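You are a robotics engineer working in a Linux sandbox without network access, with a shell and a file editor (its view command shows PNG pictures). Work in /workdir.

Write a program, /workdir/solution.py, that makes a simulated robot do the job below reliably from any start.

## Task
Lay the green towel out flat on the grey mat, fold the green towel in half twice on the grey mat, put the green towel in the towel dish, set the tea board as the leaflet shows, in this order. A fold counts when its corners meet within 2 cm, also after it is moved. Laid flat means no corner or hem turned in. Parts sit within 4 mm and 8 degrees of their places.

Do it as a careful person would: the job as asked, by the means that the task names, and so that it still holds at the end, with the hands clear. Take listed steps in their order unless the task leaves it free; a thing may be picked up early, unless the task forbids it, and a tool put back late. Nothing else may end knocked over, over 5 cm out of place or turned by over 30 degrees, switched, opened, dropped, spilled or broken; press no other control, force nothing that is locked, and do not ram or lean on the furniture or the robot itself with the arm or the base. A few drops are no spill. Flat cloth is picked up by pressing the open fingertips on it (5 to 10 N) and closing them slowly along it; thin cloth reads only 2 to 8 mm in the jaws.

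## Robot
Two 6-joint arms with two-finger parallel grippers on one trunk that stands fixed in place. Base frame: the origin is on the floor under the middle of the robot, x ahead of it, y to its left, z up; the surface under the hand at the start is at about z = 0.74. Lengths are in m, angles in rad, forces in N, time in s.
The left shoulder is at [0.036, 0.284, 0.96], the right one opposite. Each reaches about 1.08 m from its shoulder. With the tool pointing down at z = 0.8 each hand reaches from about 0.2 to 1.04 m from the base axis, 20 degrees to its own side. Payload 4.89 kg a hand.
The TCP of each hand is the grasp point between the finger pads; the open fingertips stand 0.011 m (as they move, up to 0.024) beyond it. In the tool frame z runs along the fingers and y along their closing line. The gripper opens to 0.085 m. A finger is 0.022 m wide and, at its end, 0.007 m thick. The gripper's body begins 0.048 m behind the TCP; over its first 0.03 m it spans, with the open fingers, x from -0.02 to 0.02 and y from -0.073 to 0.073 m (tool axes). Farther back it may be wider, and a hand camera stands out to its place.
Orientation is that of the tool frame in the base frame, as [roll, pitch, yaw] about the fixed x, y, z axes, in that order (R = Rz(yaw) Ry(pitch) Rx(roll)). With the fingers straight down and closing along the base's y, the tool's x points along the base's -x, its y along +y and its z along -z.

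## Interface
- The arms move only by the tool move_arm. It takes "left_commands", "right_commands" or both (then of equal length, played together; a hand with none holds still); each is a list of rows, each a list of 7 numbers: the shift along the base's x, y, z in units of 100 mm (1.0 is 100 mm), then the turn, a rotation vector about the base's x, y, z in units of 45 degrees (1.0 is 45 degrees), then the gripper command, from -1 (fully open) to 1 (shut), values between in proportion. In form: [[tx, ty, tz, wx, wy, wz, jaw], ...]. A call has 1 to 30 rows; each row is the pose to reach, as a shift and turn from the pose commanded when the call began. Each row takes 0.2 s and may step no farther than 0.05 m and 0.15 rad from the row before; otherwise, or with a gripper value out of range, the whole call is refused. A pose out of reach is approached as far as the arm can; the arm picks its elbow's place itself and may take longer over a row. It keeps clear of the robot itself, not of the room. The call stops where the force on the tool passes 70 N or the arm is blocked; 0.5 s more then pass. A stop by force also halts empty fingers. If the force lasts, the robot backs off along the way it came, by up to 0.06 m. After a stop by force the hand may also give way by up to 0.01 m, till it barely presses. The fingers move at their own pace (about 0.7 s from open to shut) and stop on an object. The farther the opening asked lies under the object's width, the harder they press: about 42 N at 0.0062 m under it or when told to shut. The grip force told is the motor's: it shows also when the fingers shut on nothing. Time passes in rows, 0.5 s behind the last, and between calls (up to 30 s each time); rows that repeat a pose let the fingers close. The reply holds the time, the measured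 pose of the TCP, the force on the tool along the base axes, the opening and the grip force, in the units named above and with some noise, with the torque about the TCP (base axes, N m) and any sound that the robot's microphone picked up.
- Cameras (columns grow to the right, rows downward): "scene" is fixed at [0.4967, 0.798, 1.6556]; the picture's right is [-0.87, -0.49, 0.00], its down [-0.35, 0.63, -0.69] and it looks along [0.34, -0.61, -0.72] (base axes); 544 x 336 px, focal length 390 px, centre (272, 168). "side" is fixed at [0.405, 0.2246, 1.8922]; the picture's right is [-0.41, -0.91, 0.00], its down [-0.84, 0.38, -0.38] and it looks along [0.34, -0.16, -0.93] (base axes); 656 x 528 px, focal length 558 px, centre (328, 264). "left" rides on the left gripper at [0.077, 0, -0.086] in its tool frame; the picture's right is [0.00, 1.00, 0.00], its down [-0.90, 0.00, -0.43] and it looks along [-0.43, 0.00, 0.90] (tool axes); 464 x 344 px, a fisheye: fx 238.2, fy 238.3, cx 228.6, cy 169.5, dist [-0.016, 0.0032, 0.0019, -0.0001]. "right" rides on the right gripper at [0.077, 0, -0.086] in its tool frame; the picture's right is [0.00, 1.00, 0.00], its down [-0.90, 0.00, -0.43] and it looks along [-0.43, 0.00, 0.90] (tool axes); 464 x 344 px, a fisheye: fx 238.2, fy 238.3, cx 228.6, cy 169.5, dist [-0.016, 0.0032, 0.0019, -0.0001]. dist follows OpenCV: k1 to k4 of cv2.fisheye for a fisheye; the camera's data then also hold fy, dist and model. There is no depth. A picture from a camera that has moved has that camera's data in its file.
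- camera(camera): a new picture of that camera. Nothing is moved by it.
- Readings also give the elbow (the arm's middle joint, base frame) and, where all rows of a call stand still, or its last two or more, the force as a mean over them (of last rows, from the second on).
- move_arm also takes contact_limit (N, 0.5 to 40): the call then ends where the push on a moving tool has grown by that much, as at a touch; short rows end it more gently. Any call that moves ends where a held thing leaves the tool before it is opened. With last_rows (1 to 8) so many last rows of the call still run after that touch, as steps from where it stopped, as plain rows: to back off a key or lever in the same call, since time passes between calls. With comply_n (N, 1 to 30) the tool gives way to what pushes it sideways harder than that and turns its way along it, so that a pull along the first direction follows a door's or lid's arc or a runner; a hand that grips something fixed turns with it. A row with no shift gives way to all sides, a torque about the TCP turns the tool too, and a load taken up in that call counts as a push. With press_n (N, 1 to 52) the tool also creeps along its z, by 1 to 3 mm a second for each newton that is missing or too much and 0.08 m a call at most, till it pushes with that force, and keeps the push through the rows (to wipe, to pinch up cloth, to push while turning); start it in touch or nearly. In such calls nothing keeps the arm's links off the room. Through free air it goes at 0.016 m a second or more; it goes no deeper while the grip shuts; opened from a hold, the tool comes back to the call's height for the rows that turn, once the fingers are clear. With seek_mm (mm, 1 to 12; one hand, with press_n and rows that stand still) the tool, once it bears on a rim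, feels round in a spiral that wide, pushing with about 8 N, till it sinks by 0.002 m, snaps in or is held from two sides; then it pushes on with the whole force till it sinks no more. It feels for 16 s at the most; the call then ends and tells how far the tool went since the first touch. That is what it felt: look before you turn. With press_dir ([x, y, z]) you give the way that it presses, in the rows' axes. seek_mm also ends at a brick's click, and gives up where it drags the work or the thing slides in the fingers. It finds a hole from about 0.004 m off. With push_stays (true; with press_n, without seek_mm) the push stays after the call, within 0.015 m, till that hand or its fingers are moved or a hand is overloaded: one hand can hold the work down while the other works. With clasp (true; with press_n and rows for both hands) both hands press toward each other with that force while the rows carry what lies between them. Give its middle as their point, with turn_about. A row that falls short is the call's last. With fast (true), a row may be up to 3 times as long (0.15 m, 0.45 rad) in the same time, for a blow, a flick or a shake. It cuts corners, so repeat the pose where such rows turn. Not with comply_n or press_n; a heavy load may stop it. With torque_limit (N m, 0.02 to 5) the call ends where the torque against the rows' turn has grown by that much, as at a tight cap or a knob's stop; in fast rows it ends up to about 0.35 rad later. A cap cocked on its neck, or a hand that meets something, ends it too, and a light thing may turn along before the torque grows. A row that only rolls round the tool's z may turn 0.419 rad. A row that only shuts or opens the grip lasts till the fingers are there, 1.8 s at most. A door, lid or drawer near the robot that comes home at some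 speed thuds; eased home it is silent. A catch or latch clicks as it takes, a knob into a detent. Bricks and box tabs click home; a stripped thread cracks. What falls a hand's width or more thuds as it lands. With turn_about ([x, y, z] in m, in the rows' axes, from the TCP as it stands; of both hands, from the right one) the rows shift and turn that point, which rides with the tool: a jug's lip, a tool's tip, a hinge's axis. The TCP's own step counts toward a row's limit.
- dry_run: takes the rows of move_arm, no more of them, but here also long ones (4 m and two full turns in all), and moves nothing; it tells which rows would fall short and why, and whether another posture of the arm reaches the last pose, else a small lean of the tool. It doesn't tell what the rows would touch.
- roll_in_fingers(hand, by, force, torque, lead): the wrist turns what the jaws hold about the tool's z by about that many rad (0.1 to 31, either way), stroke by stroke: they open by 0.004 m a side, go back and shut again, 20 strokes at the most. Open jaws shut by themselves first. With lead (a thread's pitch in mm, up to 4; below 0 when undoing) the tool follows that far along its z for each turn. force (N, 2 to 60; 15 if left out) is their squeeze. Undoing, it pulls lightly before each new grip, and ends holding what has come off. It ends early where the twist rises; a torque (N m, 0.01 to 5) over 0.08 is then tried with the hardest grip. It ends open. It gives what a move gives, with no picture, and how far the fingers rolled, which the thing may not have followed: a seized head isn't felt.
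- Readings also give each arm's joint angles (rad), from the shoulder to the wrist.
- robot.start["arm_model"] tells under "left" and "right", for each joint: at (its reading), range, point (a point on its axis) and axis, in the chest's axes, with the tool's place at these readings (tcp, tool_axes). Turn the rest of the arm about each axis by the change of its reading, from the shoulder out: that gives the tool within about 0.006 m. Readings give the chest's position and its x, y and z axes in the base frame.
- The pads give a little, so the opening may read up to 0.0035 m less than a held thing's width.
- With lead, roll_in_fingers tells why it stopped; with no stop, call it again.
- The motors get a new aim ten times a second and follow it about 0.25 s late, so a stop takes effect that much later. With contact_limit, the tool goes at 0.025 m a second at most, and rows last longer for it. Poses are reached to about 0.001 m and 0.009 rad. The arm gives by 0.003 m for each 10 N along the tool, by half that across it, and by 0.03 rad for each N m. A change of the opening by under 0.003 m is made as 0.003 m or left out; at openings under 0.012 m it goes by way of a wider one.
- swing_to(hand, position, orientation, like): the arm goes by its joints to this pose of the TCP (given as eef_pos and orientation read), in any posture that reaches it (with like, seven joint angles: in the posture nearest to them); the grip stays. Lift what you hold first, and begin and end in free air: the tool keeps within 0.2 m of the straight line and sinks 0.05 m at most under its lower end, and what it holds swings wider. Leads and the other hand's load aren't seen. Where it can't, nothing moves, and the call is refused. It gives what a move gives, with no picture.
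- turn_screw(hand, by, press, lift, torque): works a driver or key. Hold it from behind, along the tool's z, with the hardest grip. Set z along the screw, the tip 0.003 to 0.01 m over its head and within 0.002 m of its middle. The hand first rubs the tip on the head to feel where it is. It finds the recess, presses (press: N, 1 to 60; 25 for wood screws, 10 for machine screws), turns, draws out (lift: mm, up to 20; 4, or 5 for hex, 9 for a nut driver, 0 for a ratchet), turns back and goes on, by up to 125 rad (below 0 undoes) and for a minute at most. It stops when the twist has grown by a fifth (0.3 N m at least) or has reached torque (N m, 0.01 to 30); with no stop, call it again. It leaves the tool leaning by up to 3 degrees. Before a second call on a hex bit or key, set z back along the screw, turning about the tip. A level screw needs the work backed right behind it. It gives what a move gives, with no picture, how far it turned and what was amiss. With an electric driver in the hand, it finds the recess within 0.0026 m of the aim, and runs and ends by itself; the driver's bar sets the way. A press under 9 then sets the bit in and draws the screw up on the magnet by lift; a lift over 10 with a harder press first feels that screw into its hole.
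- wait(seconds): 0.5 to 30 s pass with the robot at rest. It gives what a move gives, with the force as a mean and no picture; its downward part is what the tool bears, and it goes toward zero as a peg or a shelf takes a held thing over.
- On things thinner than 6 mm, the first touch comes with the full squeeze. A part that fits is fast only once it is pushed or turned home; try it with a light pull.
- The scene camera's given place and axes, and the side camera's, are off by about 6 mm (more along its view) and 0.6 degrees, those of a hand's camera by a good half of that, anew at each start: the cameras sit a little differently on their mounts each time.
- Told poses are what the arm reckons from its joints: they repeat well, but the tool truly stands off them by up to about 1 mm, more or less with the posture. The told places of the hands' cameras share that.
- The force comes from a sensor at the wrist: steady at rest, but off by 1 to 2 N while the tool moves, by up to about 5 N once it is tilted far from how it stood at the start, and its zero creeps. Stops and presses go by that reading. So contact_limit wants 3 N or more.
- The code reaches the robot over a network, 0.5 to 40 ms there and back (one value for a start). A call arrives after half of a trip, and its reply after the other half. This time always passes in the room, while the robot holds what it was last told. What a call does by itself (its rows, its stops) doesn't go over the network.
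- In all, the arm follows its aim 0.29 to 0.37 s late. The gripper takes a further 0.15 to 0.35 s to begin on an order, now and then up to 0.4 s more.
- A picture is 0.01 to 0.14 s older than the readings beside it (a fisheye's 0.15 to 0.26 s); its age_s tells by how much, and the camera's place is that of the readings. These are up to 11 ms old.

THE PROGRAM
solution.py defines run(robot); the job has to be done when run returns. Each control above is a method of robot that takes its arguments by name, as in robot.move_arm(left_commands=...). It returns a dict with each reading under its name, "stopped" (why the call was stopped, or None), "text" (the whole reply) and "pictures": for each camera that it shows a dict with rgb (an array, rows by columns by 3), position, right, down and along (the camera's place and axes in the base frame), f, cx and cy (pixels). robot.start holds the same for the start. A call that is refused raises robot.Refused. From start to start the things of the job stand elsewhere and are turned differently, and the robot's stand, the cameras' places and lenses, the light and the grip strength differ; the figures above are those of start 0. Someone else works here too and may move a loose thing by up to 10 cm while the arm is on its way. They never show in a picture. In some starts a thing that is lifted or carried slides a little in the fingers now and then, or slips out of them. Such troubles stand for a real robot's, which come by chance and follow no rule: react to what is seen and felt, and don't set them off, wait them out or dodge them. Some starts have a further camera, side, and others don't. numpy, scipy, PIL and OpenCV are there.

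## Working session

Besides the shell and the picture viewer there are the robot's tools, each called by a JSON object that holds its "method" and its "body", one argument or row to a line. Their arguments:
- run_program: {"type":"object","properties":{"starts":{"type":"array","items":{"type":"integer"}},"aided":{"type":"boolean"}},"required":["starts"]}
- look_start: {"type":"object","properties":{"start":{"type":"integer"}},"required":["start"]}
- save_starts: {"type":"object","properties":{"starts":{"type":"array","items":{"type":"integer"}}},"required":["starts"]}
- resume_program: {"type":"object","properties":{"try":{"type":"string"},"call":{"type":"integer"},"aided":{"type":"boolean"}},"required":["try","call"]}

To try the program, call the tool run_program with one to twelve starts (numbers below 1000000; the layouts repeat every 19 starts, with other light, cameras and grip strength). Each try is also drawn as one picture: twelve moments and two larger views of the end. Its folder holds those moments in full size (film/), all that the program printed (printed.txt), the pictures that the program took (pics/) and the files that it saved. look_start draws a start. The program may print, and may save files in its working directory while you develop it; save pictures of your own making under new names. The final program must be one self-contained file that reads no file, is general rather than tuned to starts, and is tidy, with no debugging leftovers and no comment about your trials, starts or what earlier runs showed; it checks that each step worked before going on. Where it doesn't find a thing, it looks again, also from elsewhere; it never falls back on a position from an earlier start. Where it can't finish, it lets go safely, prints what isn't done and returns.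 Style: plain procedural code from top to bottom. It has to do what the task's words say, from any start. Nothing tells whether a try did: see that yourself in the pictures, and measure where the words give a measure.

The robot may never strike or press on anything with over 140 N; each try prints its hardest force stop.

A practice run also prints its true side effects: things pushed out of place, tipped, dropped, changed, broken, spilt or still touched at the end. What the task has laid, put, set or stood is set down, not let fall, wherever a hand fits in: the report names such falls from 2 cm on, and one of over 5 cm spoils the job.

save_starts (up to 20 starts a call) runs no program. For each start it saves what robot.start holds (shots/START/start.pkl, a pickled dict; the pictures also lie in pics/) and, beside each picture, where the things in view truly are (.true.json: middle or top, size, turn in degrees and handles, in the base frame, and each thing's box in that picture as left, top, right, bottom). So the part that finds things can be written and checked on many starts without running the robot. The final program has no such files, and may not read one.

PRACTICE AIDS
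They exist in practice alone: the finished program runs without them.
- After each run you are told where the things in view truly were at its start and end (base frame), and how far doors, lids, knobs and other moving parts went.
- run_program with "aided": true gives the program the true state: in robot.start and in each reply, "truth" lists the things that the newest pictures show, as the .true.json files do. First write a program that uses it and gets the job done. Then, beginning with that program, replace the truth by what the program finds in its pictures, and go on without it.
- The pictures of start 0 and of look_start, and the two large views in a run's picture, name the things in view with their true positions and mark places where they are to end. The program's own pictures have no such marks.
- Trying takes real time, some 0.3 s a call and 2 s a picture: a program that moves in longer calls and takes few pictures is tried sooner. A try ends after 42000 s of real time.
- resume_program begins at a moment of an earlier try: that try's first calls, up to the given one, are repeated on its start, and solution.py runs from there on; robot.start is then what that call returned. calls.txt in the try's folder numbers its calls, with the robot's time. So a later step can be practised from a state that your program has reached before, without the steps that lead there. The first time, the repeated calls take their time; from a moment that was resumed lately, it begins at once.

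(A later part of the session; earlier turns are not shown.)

```bash
cd /workdir && cat dev/f5.py dev/main.py dev/dbg.py dev/tsee.py
```

```text
def folded(rim, size, slack, bluntness):
    """The corners of the towel's outline, which has that size and sharp corners if its layers lie on each other."""
    if rim is None:
        raise Trouble("the towel is not where it was laid")
    corners, sides, blunt = measure(rim)
    log("FOLDED", sides.round(3), "blunt %.3f" % blunt, corners.mean(0).round(3))
    if abs(sides - size).sum() > slack or blunt > bluntness:
        raise Trouble("the corners of the folded towel do not meet")
    return corners


def fold_one(corners):
    """Both hands lift the towel by its middle line and lay it down doubled, with the crease toward the robot."""
    ends = {"right": (corners[0] + corners[1]) / 2, "left": (corners[2] + corners[3]) / 2}
    across, least = unit(ends["left"] - ends["right"]), {"left": 0.0, "right": 0.55}
    ends = {h: ends[h] + 0.016 * k * across for h, k in zip(HANDS, (-1, 1))}
    for attempt in range(3):
        pinch({h: grip(h, ends[h], np.cross(across, UP), angle(-across), least[h], 0.012) for h in HANDS if not holds(h)}, 0.04, 7 + attempt, 0.012)
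        if all(map(holds, HANDS)):
            break
    else:
        raise Trouble("the towel's middle line could not be pinched")
    half = np.linalg.norm(ends["left"] - ends["right"]) / 2

    def both(way, opening=0.0):
        return {h: [tips(h, V(S["mat"][0] + x, S["lane"] + k * half, TOP + z), -np.pi / 2, opening, least=least[h]) for x, z in way]
                for h, k in zip(HANDS, (1, -1))}

    move(**both([(-0.038, 0.12), (0.0, 0.175), (0.035, 0.17)]), step=0.03, hold=4)
    snap("left", "hung")
    move(**both([(0.035, 0.152), (0.015, 0.138), (-0.06, 0.13), (-0.115, 0.075), (-0.16, 0.025), (-0.178, 0.008)]), step=0.025, hold=1)
    snap("left", "placed")
    move(**both([(-0.178, 0.009)], 0.02), hold=3)
    move(**both([(-0.19, 0.012)], 0.04), hold=2)
    snap("left", "opened")
    withdraw()


def bare_margin(corners):
    """The upper layer is drawn toward the crease until a strip of the lower one is bare. Gives the middle of the lower hem."""
    across = unit(corners[3] + corners[2] - corners[1] - corners[0])
    ahead = np.cross(across, UP)
    hem, crease = (corners[1] + corners[2]) / 2, (corners[0] + corners[3]) / 2
    for attempt in range(4):
        view = turn(UP, angle(ahead) + 0.6) @ tool(np.pi, 0.45, np.pi)
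        go("left", above("left", 0.84), (lifted(hem, TOP + 0.08) - 0.02 * ahead, view, 0.085), (lifted(hem, TOP + 0.04) - 0.02 * ahead,), hold=2)
        end, bare = hem_lines(shot("left", "margin"), hem, ahead)
        hem = hem + end * ahead
        if bare > 0.016:
            break
        if bare > 0.008 - 0.0002 * attempt:
            return hem
        go("left", above("left", 0.84))
        tug(crease + 0.028 * ahead, min(bare - 0.0115, -0.0055) * ahead, force=7 + attempt, opening=0.07)
    raise Trouble("the lower layer's hem could not be bared")


def fold_two(corners, hem):
    """The hands pinch the middle of the crease and of the lower hem, and turn the hanging towel by a quarter.

    They draw it over the table's edge, which combs its layers together, back onto the mat.
    """
    across = unit(corners[3] + corners[2] - corners[1] - corners[0])
    ahead = np.cross(across, UP)
    R = tool(angle(ahead), -0.5, angle(ahead))
    go("left", resting(lifted(hem, TOP + 0.14) + 0.02 * ahead, tool(angle(ahead), -0.25, angle(ahead)), 0.085), resting(lifted(hem, TOP + 0.03), R, 0.085), hold=2)
    ends = {"left": hem + (hem_lines(shot("left", "hem"), hem, ahead)[0] - 0.0015) * ahead, "right": (corners[0] + corners[3]) / 2 + 0.011 * ahead}
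    go("left", (lifted(hem, TOP + 0.14) + 0.02 * ahead + 0.03 * across, tool(angle(ahead), -0.25, angle(ahead)), 0.04))
    go("right", resting(lifted(ends["right"], TOP + 0.075) - 0.03 * ahead - 0.1 * across, grip("right", ends["right"], across, angle(ahead), spare=0.014)[2], 0.04))
    stand({"right": grip("right", ends["right"], across, angle(ahead), spare=0.014)}, 0.04, height=0.05)
    for hands in (HANDS, ["left"], ["left"], ["left"]):
        stand({"left": (ends["left"], across, R)}, 0.04)
        move(**{h: (None,) for h in hands}, hold=2, **pressing(7))
        snap("left", "stood")
        gather(hands, 0.04, lift=0.006)
        if holds("left"):
            break
        ends["left"] = ends["left"] - 0.0015 * ahead
    move(**{h: above(h, pose(h)[0][2] + 0.024) for h in HANDS})
    snap("left", "lifted")
    if not all(map(holds, HANDS)):
        raise Trouble("the folded towel's middle line could not be pinched")
    if width("left") < 0.00255:
        raise Trouble("only one layer of the folded towel was pinched")
    half, middle = np.linalg.norm(ends["left"] - ends["right"]) / 2 - 0.001, (ends["left"] + ends["right"]) / 2

    def both(way, opening=0.0):
        return {"left": [resting(lifted(p, TOP + z) + half * flat(yaw), tool(yaw, -0.5, yaw), opening) for p, z, yaw in way],
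                "right": [tips("right", lifted(p, TOP + z) - half * flat(yaw), yaw, opening) for p, z, yaw in way]}

    def at(*way):
        return [(V(S["mat"][0] + x, S["edge"] + 0.012 + half, 0), z, np.pi / 2) for x, z in way]

    goal = at((-0.13, 0))[0][0]
    move(**both([(middle + (goal - middle) * shift, z, angle(ahead) * (1 - t) + np.pi / 2 * t) for shift, z, t in
                 ((0.15, 0.07, 0), (0.8, 0.12, 0.15), (1, 0.17, 0.4), (1, 0.175, 0.7), (1, 0.175, 1))]), step=0.03, spin=0.1)
    if not all(map(holds, HANDS)):
        raise Trouble("the towel slipped out of the fingers")
    move(**both(at((-0.29, 0.17), (-0.3, 0.1))), step=0.04, hold=2)
    snap("left", "hung")
    move(**both(at((-0.19, 0.095), (-0.115, 0.055), (-0.065, 0.018), (-0.05, 0.008))), step=0.025, hold=1)
    snap("left", "placed")
    move(**both(at((-0.04, 0.01)), 0.024), hold=4)
    withdraw()


def locate_dish():
    """The dish's middle and its axes, as the left hand sees them."""
    for x, y, z in ((0, -0.3, 0.28), (-0.05, -0.25, 0.35), (-0.05, -0.1, 0.4)):
        go("left", (on_mat(x, y, z), tool(0, 0.3, -0.2), 0.085), hold=2)
        found = find_dish(shot("left", "dishlook"), on_mat(x + 0.05, y))
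        if found:
            S["dish"] = found[0], turn(UP, found[1])
            return
    raise Trouble("the towel dish was not found")


def carry(corners):
    """The left hand gathers the closed corner of the folded towel and draws it over the rim into the dish, all layers trailing."""
    inward = unit(corners[3] - corners[1])
    start = corners[1] + 0.016 * inward
    pinch({"left": grip("left", start, np.cross(UP, inward), angle(inward))}, 0.072, lift=0.004)
    snap("left", "lifted")
    if not holds("left"):
        raise Trouble("the folded towel could not be pinched")
    dish, frame = S["dish"]
    goal, yaw = dish + frame @ [0.058, -0.069, 0], angle(frame @ [-1, 1, 0])
    way = [tips("left", lifted(start + (goal - start) * t, TOP + z), yaw, level=0.75, spare=0.008) for t, z in ((0.04, 0.03), (0.12, 0.05), (0.45, 0.055), (0.8, 0.04), (0.92, 0.025), (1, 0.009))]
    for w in way[:3], way[3:]:
        go("left", *w, step=0.012, hold=1)
        snap("left", "carried")
    go("left", (None, None, 0.035), hold=4)
    withdraw(["left"])
    go("left", (lifted(dish, 0.94) + [-0.04, 0.04, 0], tool(0, 0.35, -0.3), 0.085), hold=2)
    corners = folded(outline(shot("left", "dish"), dish, TOP + 0.008, 0.2), TOWEL / 2, 0.021, 0.02)
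    if abs((corners - dish) @ frame).max() > DISH / 2 + 0.005:
        raise Trouble("the towel does not lie inside the dish")
    check_corners(corners, TOP + 0.007, "cornerdish")


def check_corners(corners, z, name):
    """A close look at the folded towel's loose corner shows whether its layers meet."""
    out = unit(corners[3] - corners[1])
    go("left", above("left", 0.86))
    for lean, back in ((0.3, 0.052), (0.22, 0.066)):
        place, R = corners[3] - back * out, turn(UP, angle(out)) @ tool(np.pi, lean, np.pi)
        go("left", (lifted(place, TOP + 0.1), R, 0.085), (lifted(place, TOP + 0.055),), hold=3)
        apart = splay(shot("left", name), corners, z)
        log("   probe", name, corners.round(4).tolist())
        log("SPLAY", apart)
        if apart is not None:
            break
    if apart is None or apart > 0.018:
        raise Trouble("the loose corners of the folded towel were not seen to meet")


def put_towel_away():
    """Lays the towel out, folds it twice and puts it in the dish."""
    pick_up()
    take_diagonal()
    lay_triangle()
    take_apex()
    lay_sheet()
    fold_one(walk_on())
    hem = bare_margin(folded(survey("one"), (TOWEL / 2, TOWEL), 0.013, 0.012))
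    fold_two(box(survey("staggered")), hem)
    locate_dish()
    corners = folded(survey("two"), TOWEL / 2, 0.017, 0.02)
    check_corners(corners, TOP + 0.002, "cornermat")
    go("left", above("left", 0.86))
    carry(corners)


def persist(job, recover, tries, *args):
    """Does a job; whenever it goes wrong, the hands are made free and it is done over."""
    for attempt in range(1, tries + 1):
        try:
            return job(*args)
        except (Trouble, ValueError, IndexError) as trouble:
            log("TROUBLE", trouble); say("trouble")
            print(f"{job.__name__}, attempt {attempt}: {trouble}")
            if recover:
                persist(recover, None, 3)
    raise Trouble(f"{job.__name__} failed {tries} times")


def release():
    """Both grippers open where they are."""
    S["laden"] = False
    move(**{h: (None, None, min(0.085, width(h) + 0.02)) for h in HANDS}, hold=3)


def run(robot):
    begin(robot)
    undone = ["laying out, folding and putting away the towel", "setting the tea board"]
    try:
        persist(locate_mat, None, 3)
        persist(put_towel_away, put_down, 16)
        undone.pop(0)
        set_board()
        undone.pop(0)
    except Trouble as trouble:
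        log("GAVE UP", trouble)
        print("Stopped:", trouble)
        with contextlib.suppress(Trouble):
            release()
    snap("right", "end"); say("end")
    print("Not done: " + "; ".join(undone) if undone else "The towel lies folded in its dish and the tea board is set.")

import pickle as _pk, time as _time
_N = [0]
_T0 = _time.time()
def log(*a):
    with open("log.txt", "a") as f: print(*a, file=f)

def truth(name, r=None):
    r = r or S["now"]
    return [x for x in (r.get("truth") or []) if x["name"] == name]

def shot(cam, name=""):
    r = S["robot"].camera(camera=cam)
    if cam not in r["pictures"]: return
    raw = r["pictures"][cam]
    p = corrected(raw, S["fix"].get(cam, np.zeros(6))); p["truth"] = r.get("truth"); p["tcp"] = {h: pose(h) for h in HANDS}; p["fix"] = S["fix"].get(cam); p["mat"] = S.get("mat")
    _N[0] += 1
    _pk.dump(p, open(f"k{_N[0]:03d}_{cam}_{name}.pkl", "wb"))
    t = truth("green towel", r)
    if t:
        o = S["own"] = np.array(t[0]["own_corners"])
        log("   towel", name, "open", t[0].get("lies_open"), "own", t[0].get("own_corners"), "top", t[0].get("top_z"), "spread %.3f" % np.linalg.norm(o[:, None] - o, axis=-1).max(), "k%d" % _N[0])
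    return p
snap = shot

def say(tag, r=None):
    r = r or S["now"]
    extra = [l for l in r["text"].split("\n") if not l.startswith(("left_", "right_", "time_s", "chest", "stopped")) and "joints allow" not in l]
    log(tag, "t=%.1f" % r["time_s"], "wall=%.0f" % (_time.time() - _T0), (r["stopped"] or "")[:60], *[f"| {h[0]} {r[h+'_eef_pos']} F{r[h+'_wrist_force']} w={r[h+'_gripper_width']}" for h in HANDS], *extra)

def which():
    sig = {0:0.5228,1:0.5703,2:0.6114,3:0.6881,4:0.6177,5:0.5573,6:0.5538,7:0.6676,8:0.5516,9:0.6831,10:0.5944,11:0.6646,12:0.6473,13:0.6341,14:0.5341,15:0.5735,16:0.5489,17:0.6543,18:0.5749}
    return min(sig, key=lambda k: abs(sig[k] - S["robot"].start["left_eef_pos"][0]))

def compare(pic, kind, place, spout=None):
    name = {'teapot': 'clay teapot', 'strainer': 'tea strainer', 'lid': 'teapot lid', 'cup': 'tasting cup'}.get(kind, 'tea board')
    ts = [t for t in (pic.get("truth") or []) if t["name"] == name]
    if place is None or not ts: return log("   true", kind, place, "-")
    if name == 'tea board':
        t = ts[0]; a = np.radians(t["yaw"])
        ts = [dict(t, centre=V(*t["centre"]) + u * flat(a) + v * flat(a + np.pi / 2)) for u, v in ((0, .0355), (-.061, -.041), (0, -.041), (.061, -.041))]
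    t = min(ts, key=lambda t: np.linalg.norm((V(*t["centre"]) - place)[:2]))
    log("   true", kind, "error", ((place - t["centre"])[:2] * 1000).round(1), "foot", t["foot_top_z"][0], "tilt", t["tilt"], "yaw", t["yaw"],
        "spout error %.1f" % np.degrees(wrap(spout - np.radians(t["yaw"] + 180))) if kind == "teapot" and spout is not None else "")


# Each round thing: the height and the radii of the band that shows from above, and its look as rings (shade, from, to, weight).
LOOKS = {
    "teapot": (0.052, 0.014, 0.021, (("dim", 0, 0.015, 0.6), ("red", 0.019, 0.025, 0.4), ("dim", 0.019, 0.023, -0.6))),
    "strainer": (0.039, 0.014, 0.024, (("steel", 0, 0.019, 1), ("steel", 0.026, 0.032, -0.7), ("blue", 0, 0.02, -1))),
    "lid": (0.009, 0.018, 0.025, (("clay", 0, 0.019, 1), ("clay", 0.033, 0.04, -1), ("dim", 0, 0.015, -0.5))),
    "cup": (0.034, 0.018, 0.026, (("blue", 0, 0.021, 1), ("blue", 0.027, 0.033, -0.7))),
    "big ring": (0.003, 0.019, 0.029, (("line", 0.023, 0.0255, 1), ("line", 0, 0.018, -1), ("wood", 0, 0.018, 0.5), ("any", 0, 0.018, -0.5))),
    "small ring": (0.003, 0.013, 0.023, (("line", 0.017, 0.0195, 1), ("line", 0, 0.013, -1), ("wood", 0, 0.013, 0.5), ("any", 0, 0.013, -0.5))),
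}


def shades(pic, centre, z):
    """Masks of a plan view, 0.6 m wide, for the colours of the tea things."""
    r, g, b = np.moveaxis(balanced(cv2.GaussianBlur(plan_view(pic, centre, 0.3, z), (0, 0), 0.8)), -1, 0)
    seen = r + g + b > 0
    return dict(any=np.ones_like(seen), dim=seen & (g < 0.24), red=r > 1.12 * g, blue=(b > 1.18 * g) & (r < 0.9 * g),
                clay=(r > 1.19 * g) & (r * b > 1.06 * g * g) & (g > 0.13),
                steel=(g > 0.05) & (g < 0.55) & (r < 1.25 * g) & (r > 0.88 * g) & (b > 0.8 * g) & (b < 1.2 * g),
                wood=(r > 1.08 * g) & (b < 0.88 * g) & (g > 0.35), line=g < 0.86 * cv2.morphologyEx(g, cv2.MORPH_CLOSE, np.ones((11, 11))))


def find_round(pic, kind, centre, foot, within, least=0.78):
    """All things of that kind that stand on the height foot within that distance of centre, the best fit first."""
    masks = shades(pic, centre, foot + LOOKS[kind][0])
    radius = np.hypot(*np.mgrid[-42:43, -42:43]) * 0.001
    fit = 0
    for shade, inner, outer, weight in LOOKS[kind][3]:
        band = (radius >= inner) & (radius <= outer)
        fit = fit + cv2.filter2D(masks[shade].astype(np.float32), -1, band * weight / band.sum())
    Y, X = np.mgrid[-300:300, -300:300] * 0.001
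    fit = fit * ((np.hypot(X, Y) < within) & (X + centre[0] > S["front"]) & (Y + centre[1] > S["side"]))
    found = []
    while fit.max() > least:
        at = np.unravel_index(fit.argmax(), fit.shape)
        near = np.hypot(X - X[at], Y - Y[at])
        best = (near < 0.008) & (fit > fit[at] - 0.03)
        found.append(V(centre[0] + X[best].mean(), centre[1] + Y[best].mean(), foot))
        log('      found', kind, found[-1].round(4), '%.2f' % fit[at])
        fit[near < 0.04] = 0
    return found


def centred(pic, kind, place):
    """The exact middle of a round thing: where its edges are sharpest when averaged round the circle."""
    height, inner, outer, _ = LOOKS[kind]
    spokes = np.array([flat(a) for a in np.arange(0, 2 * np.pi, np.pi / 30)])
    points = place + height * UP + np.arange(inner, outer, 0.0003)[:, None, None] * spokes
    image = np.sqrt(pic["rgb"].astype(np.float32))

    def blur(shift):
        profile = sample(image, project(pic, points + lifted(shift) * 0.001)).mean(1)
        return -(ndimage.gaussian_filter1d(profile, 1.5, axis=0, order=1) ** 2).sum()

    shift = optimize.brute(blur, [(-4, 4)] * 2, Ns=9, finish=None)
    return place + 0.001 * lifted(optimize.fmin(blur, shift, xtol=0.03, initial_simplex=shift + [[0, 0], [0.5, 0], [0, 0.5]], disp=False))


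def spout_heading(pic, place):
    """The direction of the teapot's spout, which from above is wider, longer and darker than the handle opposite."""
    image = np.log(pic["rgb"][..., 1] + 8.0)
    across = np.linspace(-0.007, 0.007, 29)

    def shadow(a):
        points = place + 0.042 * UP + np.linspace(0.038, 0.054, 12)[:, None, None] * flat(a) + across[:, None] * flat(a + np.pi / 2)
        light = sample(image, project(pic, points)).mean(0)
        return np.maximum(0, min(light[0], light[-1]) - light)

    a = max(np.arange(0, np.pi, 0.03), key=lambda a: sum(shadow(a + k) @ (0.007 - abs(across)) for k in (0, np.pi)))
    ends = [shadow(a) + 1e-6, shadow(a + np.pi) + 1e-6]
    log('      spout widths %.1f %.1f' % (ends[0].sum(), ends[1].sum()))
    return a + sum(end @ across / end.sum() for end in ends) / 0.09 + np.pi * (ends[1].sum() > ends[0].sum())


def board_frame(pic, centre, row):
    """The tea board's middle and its axes: along the row of small rings, in the sense of row, and from there toward the big ring."""
    found = find_board(pic, centre)
    rings = find_round(pic, "small ring", found[0], BOARD_TOP, 0.1) if found else []
    if not rings:
        return None
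    middle, along = found[0], flat(found[1])
    if len(rings) > 1:
        along = lifted(line(np.array([centred(pic, "small ring", ring) for ring in rings]))[1])
    across = np.cross(UP, along)
    return middle, np.c_[along * np.sign(along @ row), across * np.sign(across @ (middle - rings[0])), UP]
```

```bash
cd /workdir && cat dev/see.py
```

```text
def plan_view(pic, centre, half, z, res=0.001):
    """The picture laid onto the plane z: columns run along x and rows along y, from centre - half."""
    ticks = np.arange(-half, half, res)
    X, Y = np.meshgrid(centre[0] + ticks, centre[1] + ticks)
    uv = project(pic, np.stack([X, Y, np.full_like(X, z)], -1)).astype(np.float32)
    return cv2.remap(pic["rgb"].astype(np.float32), uv[..., 0], uv[..., 1], cv2.INTER_LINEAR)


def sample(image, uv):
    """The image's values at these pixel places; zero outside it."""
    at = [uv[..., 1], uv[..., 0]]
    if image.ndim == 2:
        return ndimage.map_coordinates(image.astype(np.float32), at, order=1)
    return np.stack([sample(image[..., k], uv) for k in range(3)], -1)


def balanced(view):
    """Colours relative to the pale table top, which makes up the brightest part of a plan view. Burnt-out colours are filled up."""
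    light, burnt = view.sum(-1), view > 247

    def brightest(where):
        low, high = np.percentile(light[where], [85, 97])
        return np.median(view[where & (light >= low) & (light <= high)], 0)

    tint = brightest((light > 30) & ~burnt.any(-1))
    view = view / (tint * (brightest(light > 30) / tint).max())
    return np.where(burnt, view.max(-1, keepdims=True), view)


def find_rectangle(mask, centre, half, res, size, yaws):
    """Middle, yaw and fit (up to 1) of the rectangle of that size that the mask fills best while it leaves its rim free."""
    reach = int((np.hypot(*size) / 2 + 0.02) / res)
    X, Y = np.meshgrid(*[np.arange(-reach, reach + 1) * res] * 2)
    best = (None, 0.0, -1.0)
    for yaw in yaws:
        out = np.maximum(abs(X * np.cos(yaw) + Y * np.sin(yaw)) - size[0] / 2, abs(Y * np.cos(yaw) - X * np.sin(yaw)) - size[1] / 2)
        parts = ((out < 0, 0.5), ((out < 0) & (out > -0.014), 0.5), ((out >= 0) & (out < 0.014), -0.7))
        kernel = sum(part * weight / part.sum() for part, weight in parts)
        _, fit, _, at = cv2.minMaxLoc(cv2.filter2D(mask.astype(np.float32), -1, kernel, borderType=cv2.BORDER_CONSTANT))
        if fit > best[2]:
            best = (V(*(np.array(at) * res + centre[:2] - half), 0), yaw, fit)
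    return best


def find_mat(pic, centre):
    r, g, b = np.moveaxis(balanced(plan_view(pic, centre, 0.55, TOP, 0.004)), -1, 0)
    greys = [(g > 0.3) & (g < 0.88) & (b > cool * r) & (b < 1.4 * r) & (abs(g - r) < 0.12 * g) for cool in (0.95, 1.0, 1.04, 1.08)]
    middle, yaw, fit = max((find_rectangle(grey, centre, 0.55, 0.004, (MAT, MAT), np.arange(-0.2, 0.21, 0.04)) for grey in greys), key=lambda found: found[2])
    log("mat", middle, yaw, fit)
    return (middle, yaw) if fit > 0.6 else None


def find_dish(pic, centre):
    r, g, b = np.moveaxis(balanced(plan_view(pic, centre, 0.3, TOP + 0.017, 0.002)), -1, 0)
    wood = (r > 1.1 * g) & ((g < 0.35) | (r * b > 1.05 * g * g))
    middle, yaw, fit = find_rectangle(wood, centre, 0.3, 0.002, (DISH, DISH), np.arange(-0.78, 0.78, 0.03))
    log("dish", middle, yaw, fit)
    return (middle, yaw) if fit > 0.45 else None


def find_board(pic, centre):
    r, g, b = np.moveaxis(balanced(plan_view(pic, centre, 0.3, TOP + 0.017, 0.002)), -1, 0)
    wood = (r > 1.1 * g) & (b < 0.78 * g) & (g > 0.35)
    middle, yaw, fit = find_rectangle(wood, centre, 0.3, 0.002, BOARD, np.arange(0, np.pi, 0.04))
    log("board", middle, yaw, fit)
    return (middle, yaw) if fit > 0.4 else None


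def mat_edges(pic, middle, yaw, search):
    """Pixels on the mat's four edges, with the number of the edge that each lies on."""
    found = []
    across = np.arange(-search, search, 0.0005)
    for k in range(4):
        out = flat(yaw + k * np.pi / 2)
        points = (lifted(middle, TOP) + np.linspace(-0.19, 0.19, 40)[:, None, None] * np.cross(UP, out)
                  + (MAT / 2 + across)[:, None] * out)
        pixels = project(pic, points)
        for uv, rgb in zip(pixels, sample(pic["rgb"], pixels)):
            light = rgb.mean(1)
            dark, pale = rgb[:8].mean(0) + 1, rgb[-8:].mean(0) + 1
            ratio = dark / pale
            if 0.45 < ratio.mean() < 0.8 and np.ptp(ratio) < 0.12 and light.min() > 0.85 * dark.mean() > 30:
                i = np.argmax(ndimage.gaussian_filter1d(light, 3, order=1))
                if 8 < i < len(across) - 9:
                    found.append((*uv[i], k))
    return np.array(found).reshape(-1, 3)


def corrected(pic, fix):
    """The picture with its camera shifted and turned on its mount."""
    right, down, along = Rot.from_rotvec(fix[3:6]).as_matrix() @ axes(pic)
    return dict(pic, position=pic["position"] + fix[:3] @ axes(pic), right=right, down=down, along=along)


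def calibrate(pics, middle, yaw, doubt):
    """How a hand's camera sits on its mount and where the mat lies, from views of the mat's edges and a guess with that doubt."""
    x = guess = np.r_[np.zeros(6), middle[:2], yaw, MAT / 2]
    leeway = np.r_[[0.003] * 3, [0.006] * 3, doubt, doubt, 2 * doubt, 0.001]
    for search in (0.022, 0.012):
        edges = [mat_edges(corrected(pic, x), x[6:8], x[8], search) for pic in pics]
        if sum(map(len, edges)) < 100:
            raise Trouble("too little of the mat's edge was seen")

        def errors(x):
            out = [(x - guess) / leeway]
            for pic, e in zip(pics, edges):
                points = on_plane(corrected(pic, x), e[:, :2], TOP)
                normal = np.stack([np.cos(x[8] + e[:, 2] * np.pi / 2), np.sin(x[8] + e[:, 2] * np.pi / 2)], 1)
                far = np.linalg.norm(points - pic["position"], axis=1)
                out.append(np.arcsinh((((points[:, :2] - x[6:8]) * normal).sum(1) - x[9]) / (0.001 * far)) / 6)
            return np.concatenate(out)

        x = optimize.least_squares(errors, x, x_scale=0.003).x
    log("calibrated", (x[:6] * 1000).round(1), x[6:].round(4), [len(e) for e in edges], np.median(abs(errors(x))).round(2))
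    return x[:6], V(x[6], x[7], 0), x[8]


def greenness(rgb):
    r, g, b = np.moveaxis(np.asarray(rgb, np.float32), -1, 0)
    return np.minimum(g - r, g - b) / (g + r + 8)


def towel_mask(pic, centre, half, z):
    """The largest green patch of a plan view."""
    mask = greenness(cv2.GaussianBlur(plan_view(pic, centre, half, z), (0, 0), 1.2)) > 0.015
    labels, count = ndimage.label(ndimage.binary_opening(mask, np.ones((3, 3))))
    sizes = np.bincount(labels.ravel())[1:]
    return ndimage.binary_fill_holes(labels == 1 + np.argmax(sizes)) if count and sizes.max() > 4000 else None


def outline(pic, centre, z=TOP + 0.002, half=0.36):
    """The towel's outline on the table as points 1 mm apart, anticlockwise."""
    mask = towel_mask(pic, centre, half, z)
    if mask is None:
        return None
    c = cv2.findContours(mask.astype(np.uint8), cv2.RETR_EXTERNAL, cv2.CHAIN_APPROX_NONE)[0][0][:, 0].astype(float)
    if cv2.contourArea(c.astype(np.float32), True) < 0:
        c = c[::-1]
    c = np.mean([np.roll(c, k, 0) for k in range(-2, 3)], 0)
    s = np.r_[0, np.cumsum(np.linalg.norm(np.roll(c, -1, 0) - c, axis=1))]
    c = np.stack([np.interp(np.arange(0, s[-1]), s[:-1], c[:, k], period=s[-1]) for k in (0, 1)], 1)
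    return c * 0.001 + np.asarray(centre)[:2] - half


def line(points):
    """Middle and direction (from the first to the last point) of a straight line through the points."""
    m = points.mean(0)
    d = np.linalg.svd(points - m, full_matrices=False)[2][0]
    return m, d * np.sign(d @ (points[-1] - points[0]))


def meet(a, b):
    t = np.linalg.solve(np.c_[a[1], -b[1]], b[0] - a[0])
    return a[0] + a[1] * t[0]


def vertices(rim, arm=45):
    """Outward corners of an outline: place, the directions of both sides away from it, and their angle."""
    a, b = rim - np.roll(rim, 14, 0), np.roll(rim, -14, 0) - rim
    bend = np.arctan2(a[:, 0] * b[:, 1] - a[:, 1] * b[:, 0], (a * b).sum(1))
    peak = np.max([np.roll(bend, k) for k in range(-14, 15)], 0)
    out = []
    for i in np.flatnonzero((bend == peak) & (bend > 0.5)):
        before, after = (line(rim[(i + k * np.arange(8, arm)) % len(rim)]) for k in (-1, 1))
        opening = np.arccos(np.clip(before[1] @ after[1], -1, 1))
        p = meet(before, after) if 0.3 < opening < 2.6 else rim[i]
        out.append(dict(p=lifted(p), before=lifted(before[1]), after=lifted(after[1]), angle=opening))
    return out


def box(rim):
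    """Corners of the rectangle that fits an outline: near right, far right, far left, near left."""
    yaw = np.radians((cv2.minAreaRect((rim * 1000).astype(np.float32))[2] + 45) % 90 - 45)
    sides = []
    for k in range(4):
        out = flat(yaw + (k - 1) * np.pi / 2)[:2]
        depth, along = rim @ out, rim @ [-out[1], out[0]]
        near = (depth > depth.max() - 0.03) & (along > along.min() + 0.025) & (along < along.max() - 0.025)
        sides.append((out * (np.median(depth[near]) if near.any() else depth.max()), V(-out[1], out[0])))
    return np.array([lifted(meet(sides[k - 1], sides[k])) for k in range(4)])


def extremes(rim):
    """The outline's own four corners, in the order of box."""
    corners = box(rim)
    ahead = angle(corners[1] - corners[0])
    return np.array([lifted(rim[np.argmax(rim @ flat(ahead + (k - 1.5) * np.pi / 2)[:2])]) for k in range(4)])


def turned_in(rim):
    """How far the outline keeps from the worst of the places where the lines of two hems meet."""
    at = [np.linalg.norm(rim - corner[:2], axis=1).argmin() for corner in box(rim)]
    hems = [line(np.roll(rim, -at[k - 1], 0)[30:(at[k] - at[k - 1]) % len(rim) - 30]) for k in range(4)]
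    return max(np.linalg.norm(rim - meet(hems[k - 1], hems[k]), axis=1).min() for k in range(4))


def hanging_tip(pics, top):
    """The lowest tip of the towel that hangs from top: the lowest part of the space that is green in all views."""
    ticks = np.arange(-0.15, 0.15, 0.004)
    grid = top + np.stack(np.meshgrid(ticks, ticks, -np.arange(0.04, 0.5, 0.004), indexing="ij"), -1)
    solid = np.ones(grid.shape[:3], bool)
    core = solid.copy()
    for pic in pics:
        rgb = cv2.GaussianBlur(pic["rgb"].astype(np.float32), (0, 0), 0.8)
        r, g, b = np.moveaxis(rgb / np.median((rgb + 1) / (rgb[..., 1:2] + 1), (0, 1)), -1, 0)
        faint = np.minimum(2 * g - r - b, 2 * np.minimum(g - r, g - b) + 0.05 * g) > 0.05 * g + 0.25
        sure = ndimage.binary_opening(faint & (2 * g - r - b > 0.25 * g + 1), np.ones((3, 3)))
        faint = ndimage.binary_dilation(ndimage.binary_closing(faint, np.ones((5, 5))), iterations=2)
        core[core] = sample(sure, project(pic, grid[core])) > 0.5
        solid[solid] = sample(faint, project(pic, grid[solid])) > 0.4
    labels, count = ndimage.label(core, np.ones((3, 3, 3)))
    sizes = np.bincount(labels.ravel())[1:]
    if not count or sizes.max() < 100:
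        return None
    core = np.isin(labels, 1 + np.flatnonzero(sizes > 0.1 * sizes.max()))
    points = grid[ndimage.binary_dilation(core, np.ones((3, 3, 3)), 12, solid)]
    low = points[np.argsort(points[:, 2])[:3]].mean(0)
    return lifted(points[(points[:, 2] < low[2] + 0.011) & (np.linalg.norm(points - low, axis=1) < 0.03)].mean(0), low[2])


def trace(strength):
    """The smooth path through an image, one column to each row, that gathers the most strength, and its mean strength."""
    bend = 0.6 * np.subtract.outer(*[np.arange(strength.shape[1])] * 2) ** 2
    total, back = strength[0], []
    for row in strength[1:]:
        back.append((total - bend).argmax(1))
        total = row + (total - bend).max(1)
    path = [total.argmax()]
    for came in back[::-1]:
        path.append(came[path[-1]])
    return path[::-1], total.max() / len(strength)


def hem_lines(pic, place, ahead):
    """How far ahead of that place the towel ends, and how far within that the hem of its upper layer runs."""
    along, steps = np.linspace(-0.04, 0.04, 81), np.arange(-0.03, 0.012, 0.0003)

    def strip(offset, slope):
        points = lifted(place, TOP + 0.001) + along[:, None, None] * np.cross(UP, ahead) + (offset + steps + slope * along[:, None])[..., None] * ahead
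        return sample(pic["rgb"], project(pic, points)) + 1

    end = 0.006
    for _ in range(2):
        drops = {slope: -ndimage.gaussian_filter1d(greenness(strip(end, slope)).mean(0), 3, order=1) for slope in np.arange(-0.12, 0.125, 0.01)}
        slope = max(drops, key=lambda slope: drops[slope].max())
        end += steps[drops[slope].argmax()]
    light, inner = ndimage.gaussian_filter(np.log(strip(end, slope).sum(-1)), (1.5, 2.2)), abs(steps + 0.015) < 0.011
    rise = np.roll(light, 5, 1) - light
    rise = (rise - ndimage.median_filter(rise, (1, 21)))[:, inner]
    path, contrast = trace(np.minimum(rise / (np.median(abs(rise)) + 0.001), 8))
    bare = np.percentile(-steps[inner][path], 40) - 0.0008
    log("   hem end %.4f slope %.2f bare %.4f contrast %.1f" % (end, slope, bare, contrast))
    return end, bare * (contrast > 3.5)


def layer_edges(pic, tip, side, inward):
    """How far inward of the towel's tip its outline runs along that side, and how far the hem of its top layer."""
    steps = np.arange(-0.022, 0.04, 0.0003)
    rgb = sample(pic["rgb"], project(pic, tip + np.arange(0.007, 0.075, 0.001)[:, None, None] * side + steps[:, None] * inward)) + 1
    green = ndimage.binary_opening(greenness(ndimage.gaussian_filter(rgb, (1.5, 2.2, 0))) > 0.015, np.ones((1, 7)))
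    edge = hem = ndimage.median_filter((green | (steps > 0.03)).argmax(1), 5)
    strength = np.clip(hem_strength(rgb), -2, 6) * (steps < 0.035)
    while True:
        path, contrast = trace(strength * (np.arange(len(steps)) > hem[:, None] + 7))
        if contrast < 4.1:
            return steps[edge[:16].min()], steps[hem[:6].max()]
        hem = np.array(path)


def hem_strength(rgb):
    """How clearly a strip of cloth grows lighter from column to column, as it does at the hem of a higher layer."""
    light = ndimage.gaussian_filter(np.log(rgb.sum(-1)), (1.5, 2.1))
    rise = np.roll(light, -5, 1) - light
    rise = rise - ndimage.median_filter(rise, (1, 21))
    return rise / (np.median(abs(rise[:, rise.shape[1] // 2:])) + 0.001)


def splay(pic, corners, z):
    """How far apart the folded towel's loose corners seem, if they are seen. A lower layer that sticks out counts twice, as it hides as much."""
    rim = outline(pic, corners[3], z, 0.12)
    a, b = unit(corners[2] - corners[3]), unit(corners[0] - corners[3])
    tip = None if rim is None else lifted(rim[np.argmin(rim @ (a + b)[:2])], z)
    if tip is None or np.linalg.norm((tip - corners[3])[:2]) > 0.025:
        return None
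    (left, left_hem), (near, near_hem) = layer_edges(pic, tip, a, b), layer_edges(pic, tip, b, a)
    log("   splay left %.1f %.1f near %.1f %.1f" % tuple(1000 * V(left, left_hem, near, near_hem)))
    return np.hypot(left_hem - left + max(0, -left - 0.003), near_hem - near)
```

```bash
cd /workdir; cat dev/un.py; cat /tmp/u2.py; cat /tmp/est.py; ls runs | tail -30
```

```text
"""Loads an unaided try's pictures, calibrates, names them and splits them into attempts."""
exec(open('/workdir/dev/off.py').read())
import re, os
log=lambda *a:None
def raw(f):
    p=json.load(open(f[:-4]+'.json')); p['rgb']=cv2.imread(f)[...,::-1].copy(); p['position']=np.array(p['position']); return p
def load(run,s):
    d=f'/workdir/runs/{run}_start{s}'; my=MY[s%19]
    fs=sorted(glob.glob(d+'/pics/*.png'),key=lambda f:int(os.path.basename(f).split('_')[0])); fs=[f for f in fs if '/000_' not in f]
    if not os.path.exists(d+'/fix.pk'):
        P=[raw(f) for f in fs[:8]]; l,m,y=calibrate(P[:5],V(.81,my,0),0.0,.05); pickle.dump({'left':l,'right':calibrate(P[5:],m,y,.002)[0]},open(d+'/fix.pk','wb'))
    fix=L(d+'/fix.pk'); A=[]; prev=''
    for f in fs[8:]:
        j=json.load(open(f[:-4]+'.json')); x,y,z=j['position']; al=j['along']; h='left' if 'left' in f else 'right'
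        if abs(al[2])<0.3: n='hang'
        elif h=='left' and abs(x-.617)<.012 and abs(al[2]+.855)<.015: n='survey'
        elif h=='left' and z<.83: n='margin'
        elif h=='left' and al[2]<-.99: n='hem'
        elif h=='left' and z<.87: n='cornerdish' if prev in('dish','cornerdish') else 'cornermat'
        elif h=='left' and prev=='hem' and abs(z-1.08)<.02: n='dishlook'
        elif h=='left' and prev=='cornermat' and z<1.02: n='dish'
        else: n='heap'
        if n=='heap' and prev!='heap': A.append([])
        A[-1].append((n,f,fix[h])); prev=n
    return A
def get(e): return corrected(raw(e[1]),e[2])
def tile(e,my,W=190):
    p=get(e); n=e[0]
    if n=='survey': im=topview(p,.54,1.0,my-.26,my+.2,.0012)
    elif n=='dish': im=topview(p,.745,1.025,my-.483,my-.203,.0009,.752)
    else: im=bgr(p)[:,60:404]
    return cv2.resize(np.clip(255*(im/255.)**.7,0,255).astype(np.uint8),(W,W),interpolation=cv2.INTER_AREA)
def grid(ims,n,name='a'):
    while len(ims)%n: ims.append(ims[0]*0)
    cv2.imwrite(f'/workdir/v/{name}.png',np.vstack([np.hstack(ims[i:i+n]) for i in range(0,len(ims),n)]))
def label(im,t,at=(3,12)): cv2.putText(im,t,at,0,.42,(0,255,255),1); return im
def call(e):
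    d=os.path.dirname(os.path.dirname(e[1])); fs=sorted([f for f in glob.glob(d+'/pics/*.png') if '/000_' not in f],key=lambda f:int(os.path.basename(f).split('_')[0]))
    return [int(l.split()[0]) for l in open(d+'/calls.txt') if 'camera' in l][fs.index(e[1])]
exec(open('/workdir/dev/un.py').read())
LOG=[]; log=lambda *a:LOG.append(str(a[0]))
def rect(p,c,z,res=0.00035):
    a,b=unit(c[2]-c[3]),unit(c[0]-c[3]); t=np.arange(-0.02,0.07,res)
    P=lifted(c[3],z)+t[::-1,None,None]*a+t[None,:,None]*b
    rgb=sample(p['rgb'],project(p,P)); g=np.log(rgb.sum(-1)+8)
    h=ndimage.gaussian_filter(g,1.2)-ndimage.gaussian_filter(g,9)
    im=cv2.cvtColor(np.clip(128+h*800,0,255).astype(np.uint8),cv2.COLOR_GRAY2BGR)
    im[greenness(cv2.GaussianBlur(rgb,(0,0),2))<0.015]//=np.array([2,2,1],np.uint8)
    return im
ims=[]
for s in map(int,sys.argv[2:]):
    my=MY[s%19]
    for k,a in enumerate(load(sys.argv[1],s)):
        for i,e in enumerate(a):
            if e[0].startswith('corner'):
                if a[i-1][0]!=e[0]: c=box(outline(get(a[i-1]),V(.81,my,0)) if e[0]=='cornermat' else outline(get(a[i-1]),V(.885,my-.343,0),.749,.2))
                z=.743 if e[0]=='cornermat' else .748; sp=splay(get(e),c,z)
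                ims.append(label(label(rect(get(e),c,z),f'{s}:{k+1} {e[0][6:]} '+('%.1f'%(sp*1000) if sp is not None else 'None')),re.sub(r'splay|left |near |\.\d','',LOG[-1]),(60,30)))
grid(ims,6)
exec(open('/tmp/pr.py').read().split("if __name__")[0])
LOG=[]; log=lambda *a:LOG.append(a[0][9:])
for run in sys.argv[1:]:
  for name in ('cornermat','cornerdish'):
    rows=[]
    for d in sorted(glob.glob(f'/workdir/runs/{run}_start*')):
        s=d.split('start')[1]; last=None
        for p,c in probes(run,s,name):
            lean=np.arccos(-p['tcp']['left'][1][2,2]); o=np.array(T(p,'green towel')[0]['own_corners'])
            try: e=splay(p,c,0.748 if name=='cornerdish' else 0.743)
            except Trouble: e=np.nan
            if last is None or abs(c-last).max()>0: rows.append([np.linalg.norm(o[:,None]-o,axis=-1).max()*1000,'%4s dz%2.0f'%(s,np.ptp(o[:,2])*1000)]); last=c
            rows[-1].append('| %.2f %4.1f (%s)'%(lean,e*1000,re.sub(r'left |near |\.\d','',LOG[-1])))
    print(name)
    for r in sorted(rows): print('%.1f'%r[0],*r[1:])
078_start111
078_start112
078_start113
078_start99
079_start114
079_start115
079_start116
079_start117
079_start118
079_start119
079_start120
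079_start122
079_start126
079_start128
079_start130
079_start131
080_start133
080_start134
080_start135
080_start136
080_start137
080_start138
080_start139
080_start140
080_start141
080_start142
080_start143
080_start144
081_start133
082_start133
```

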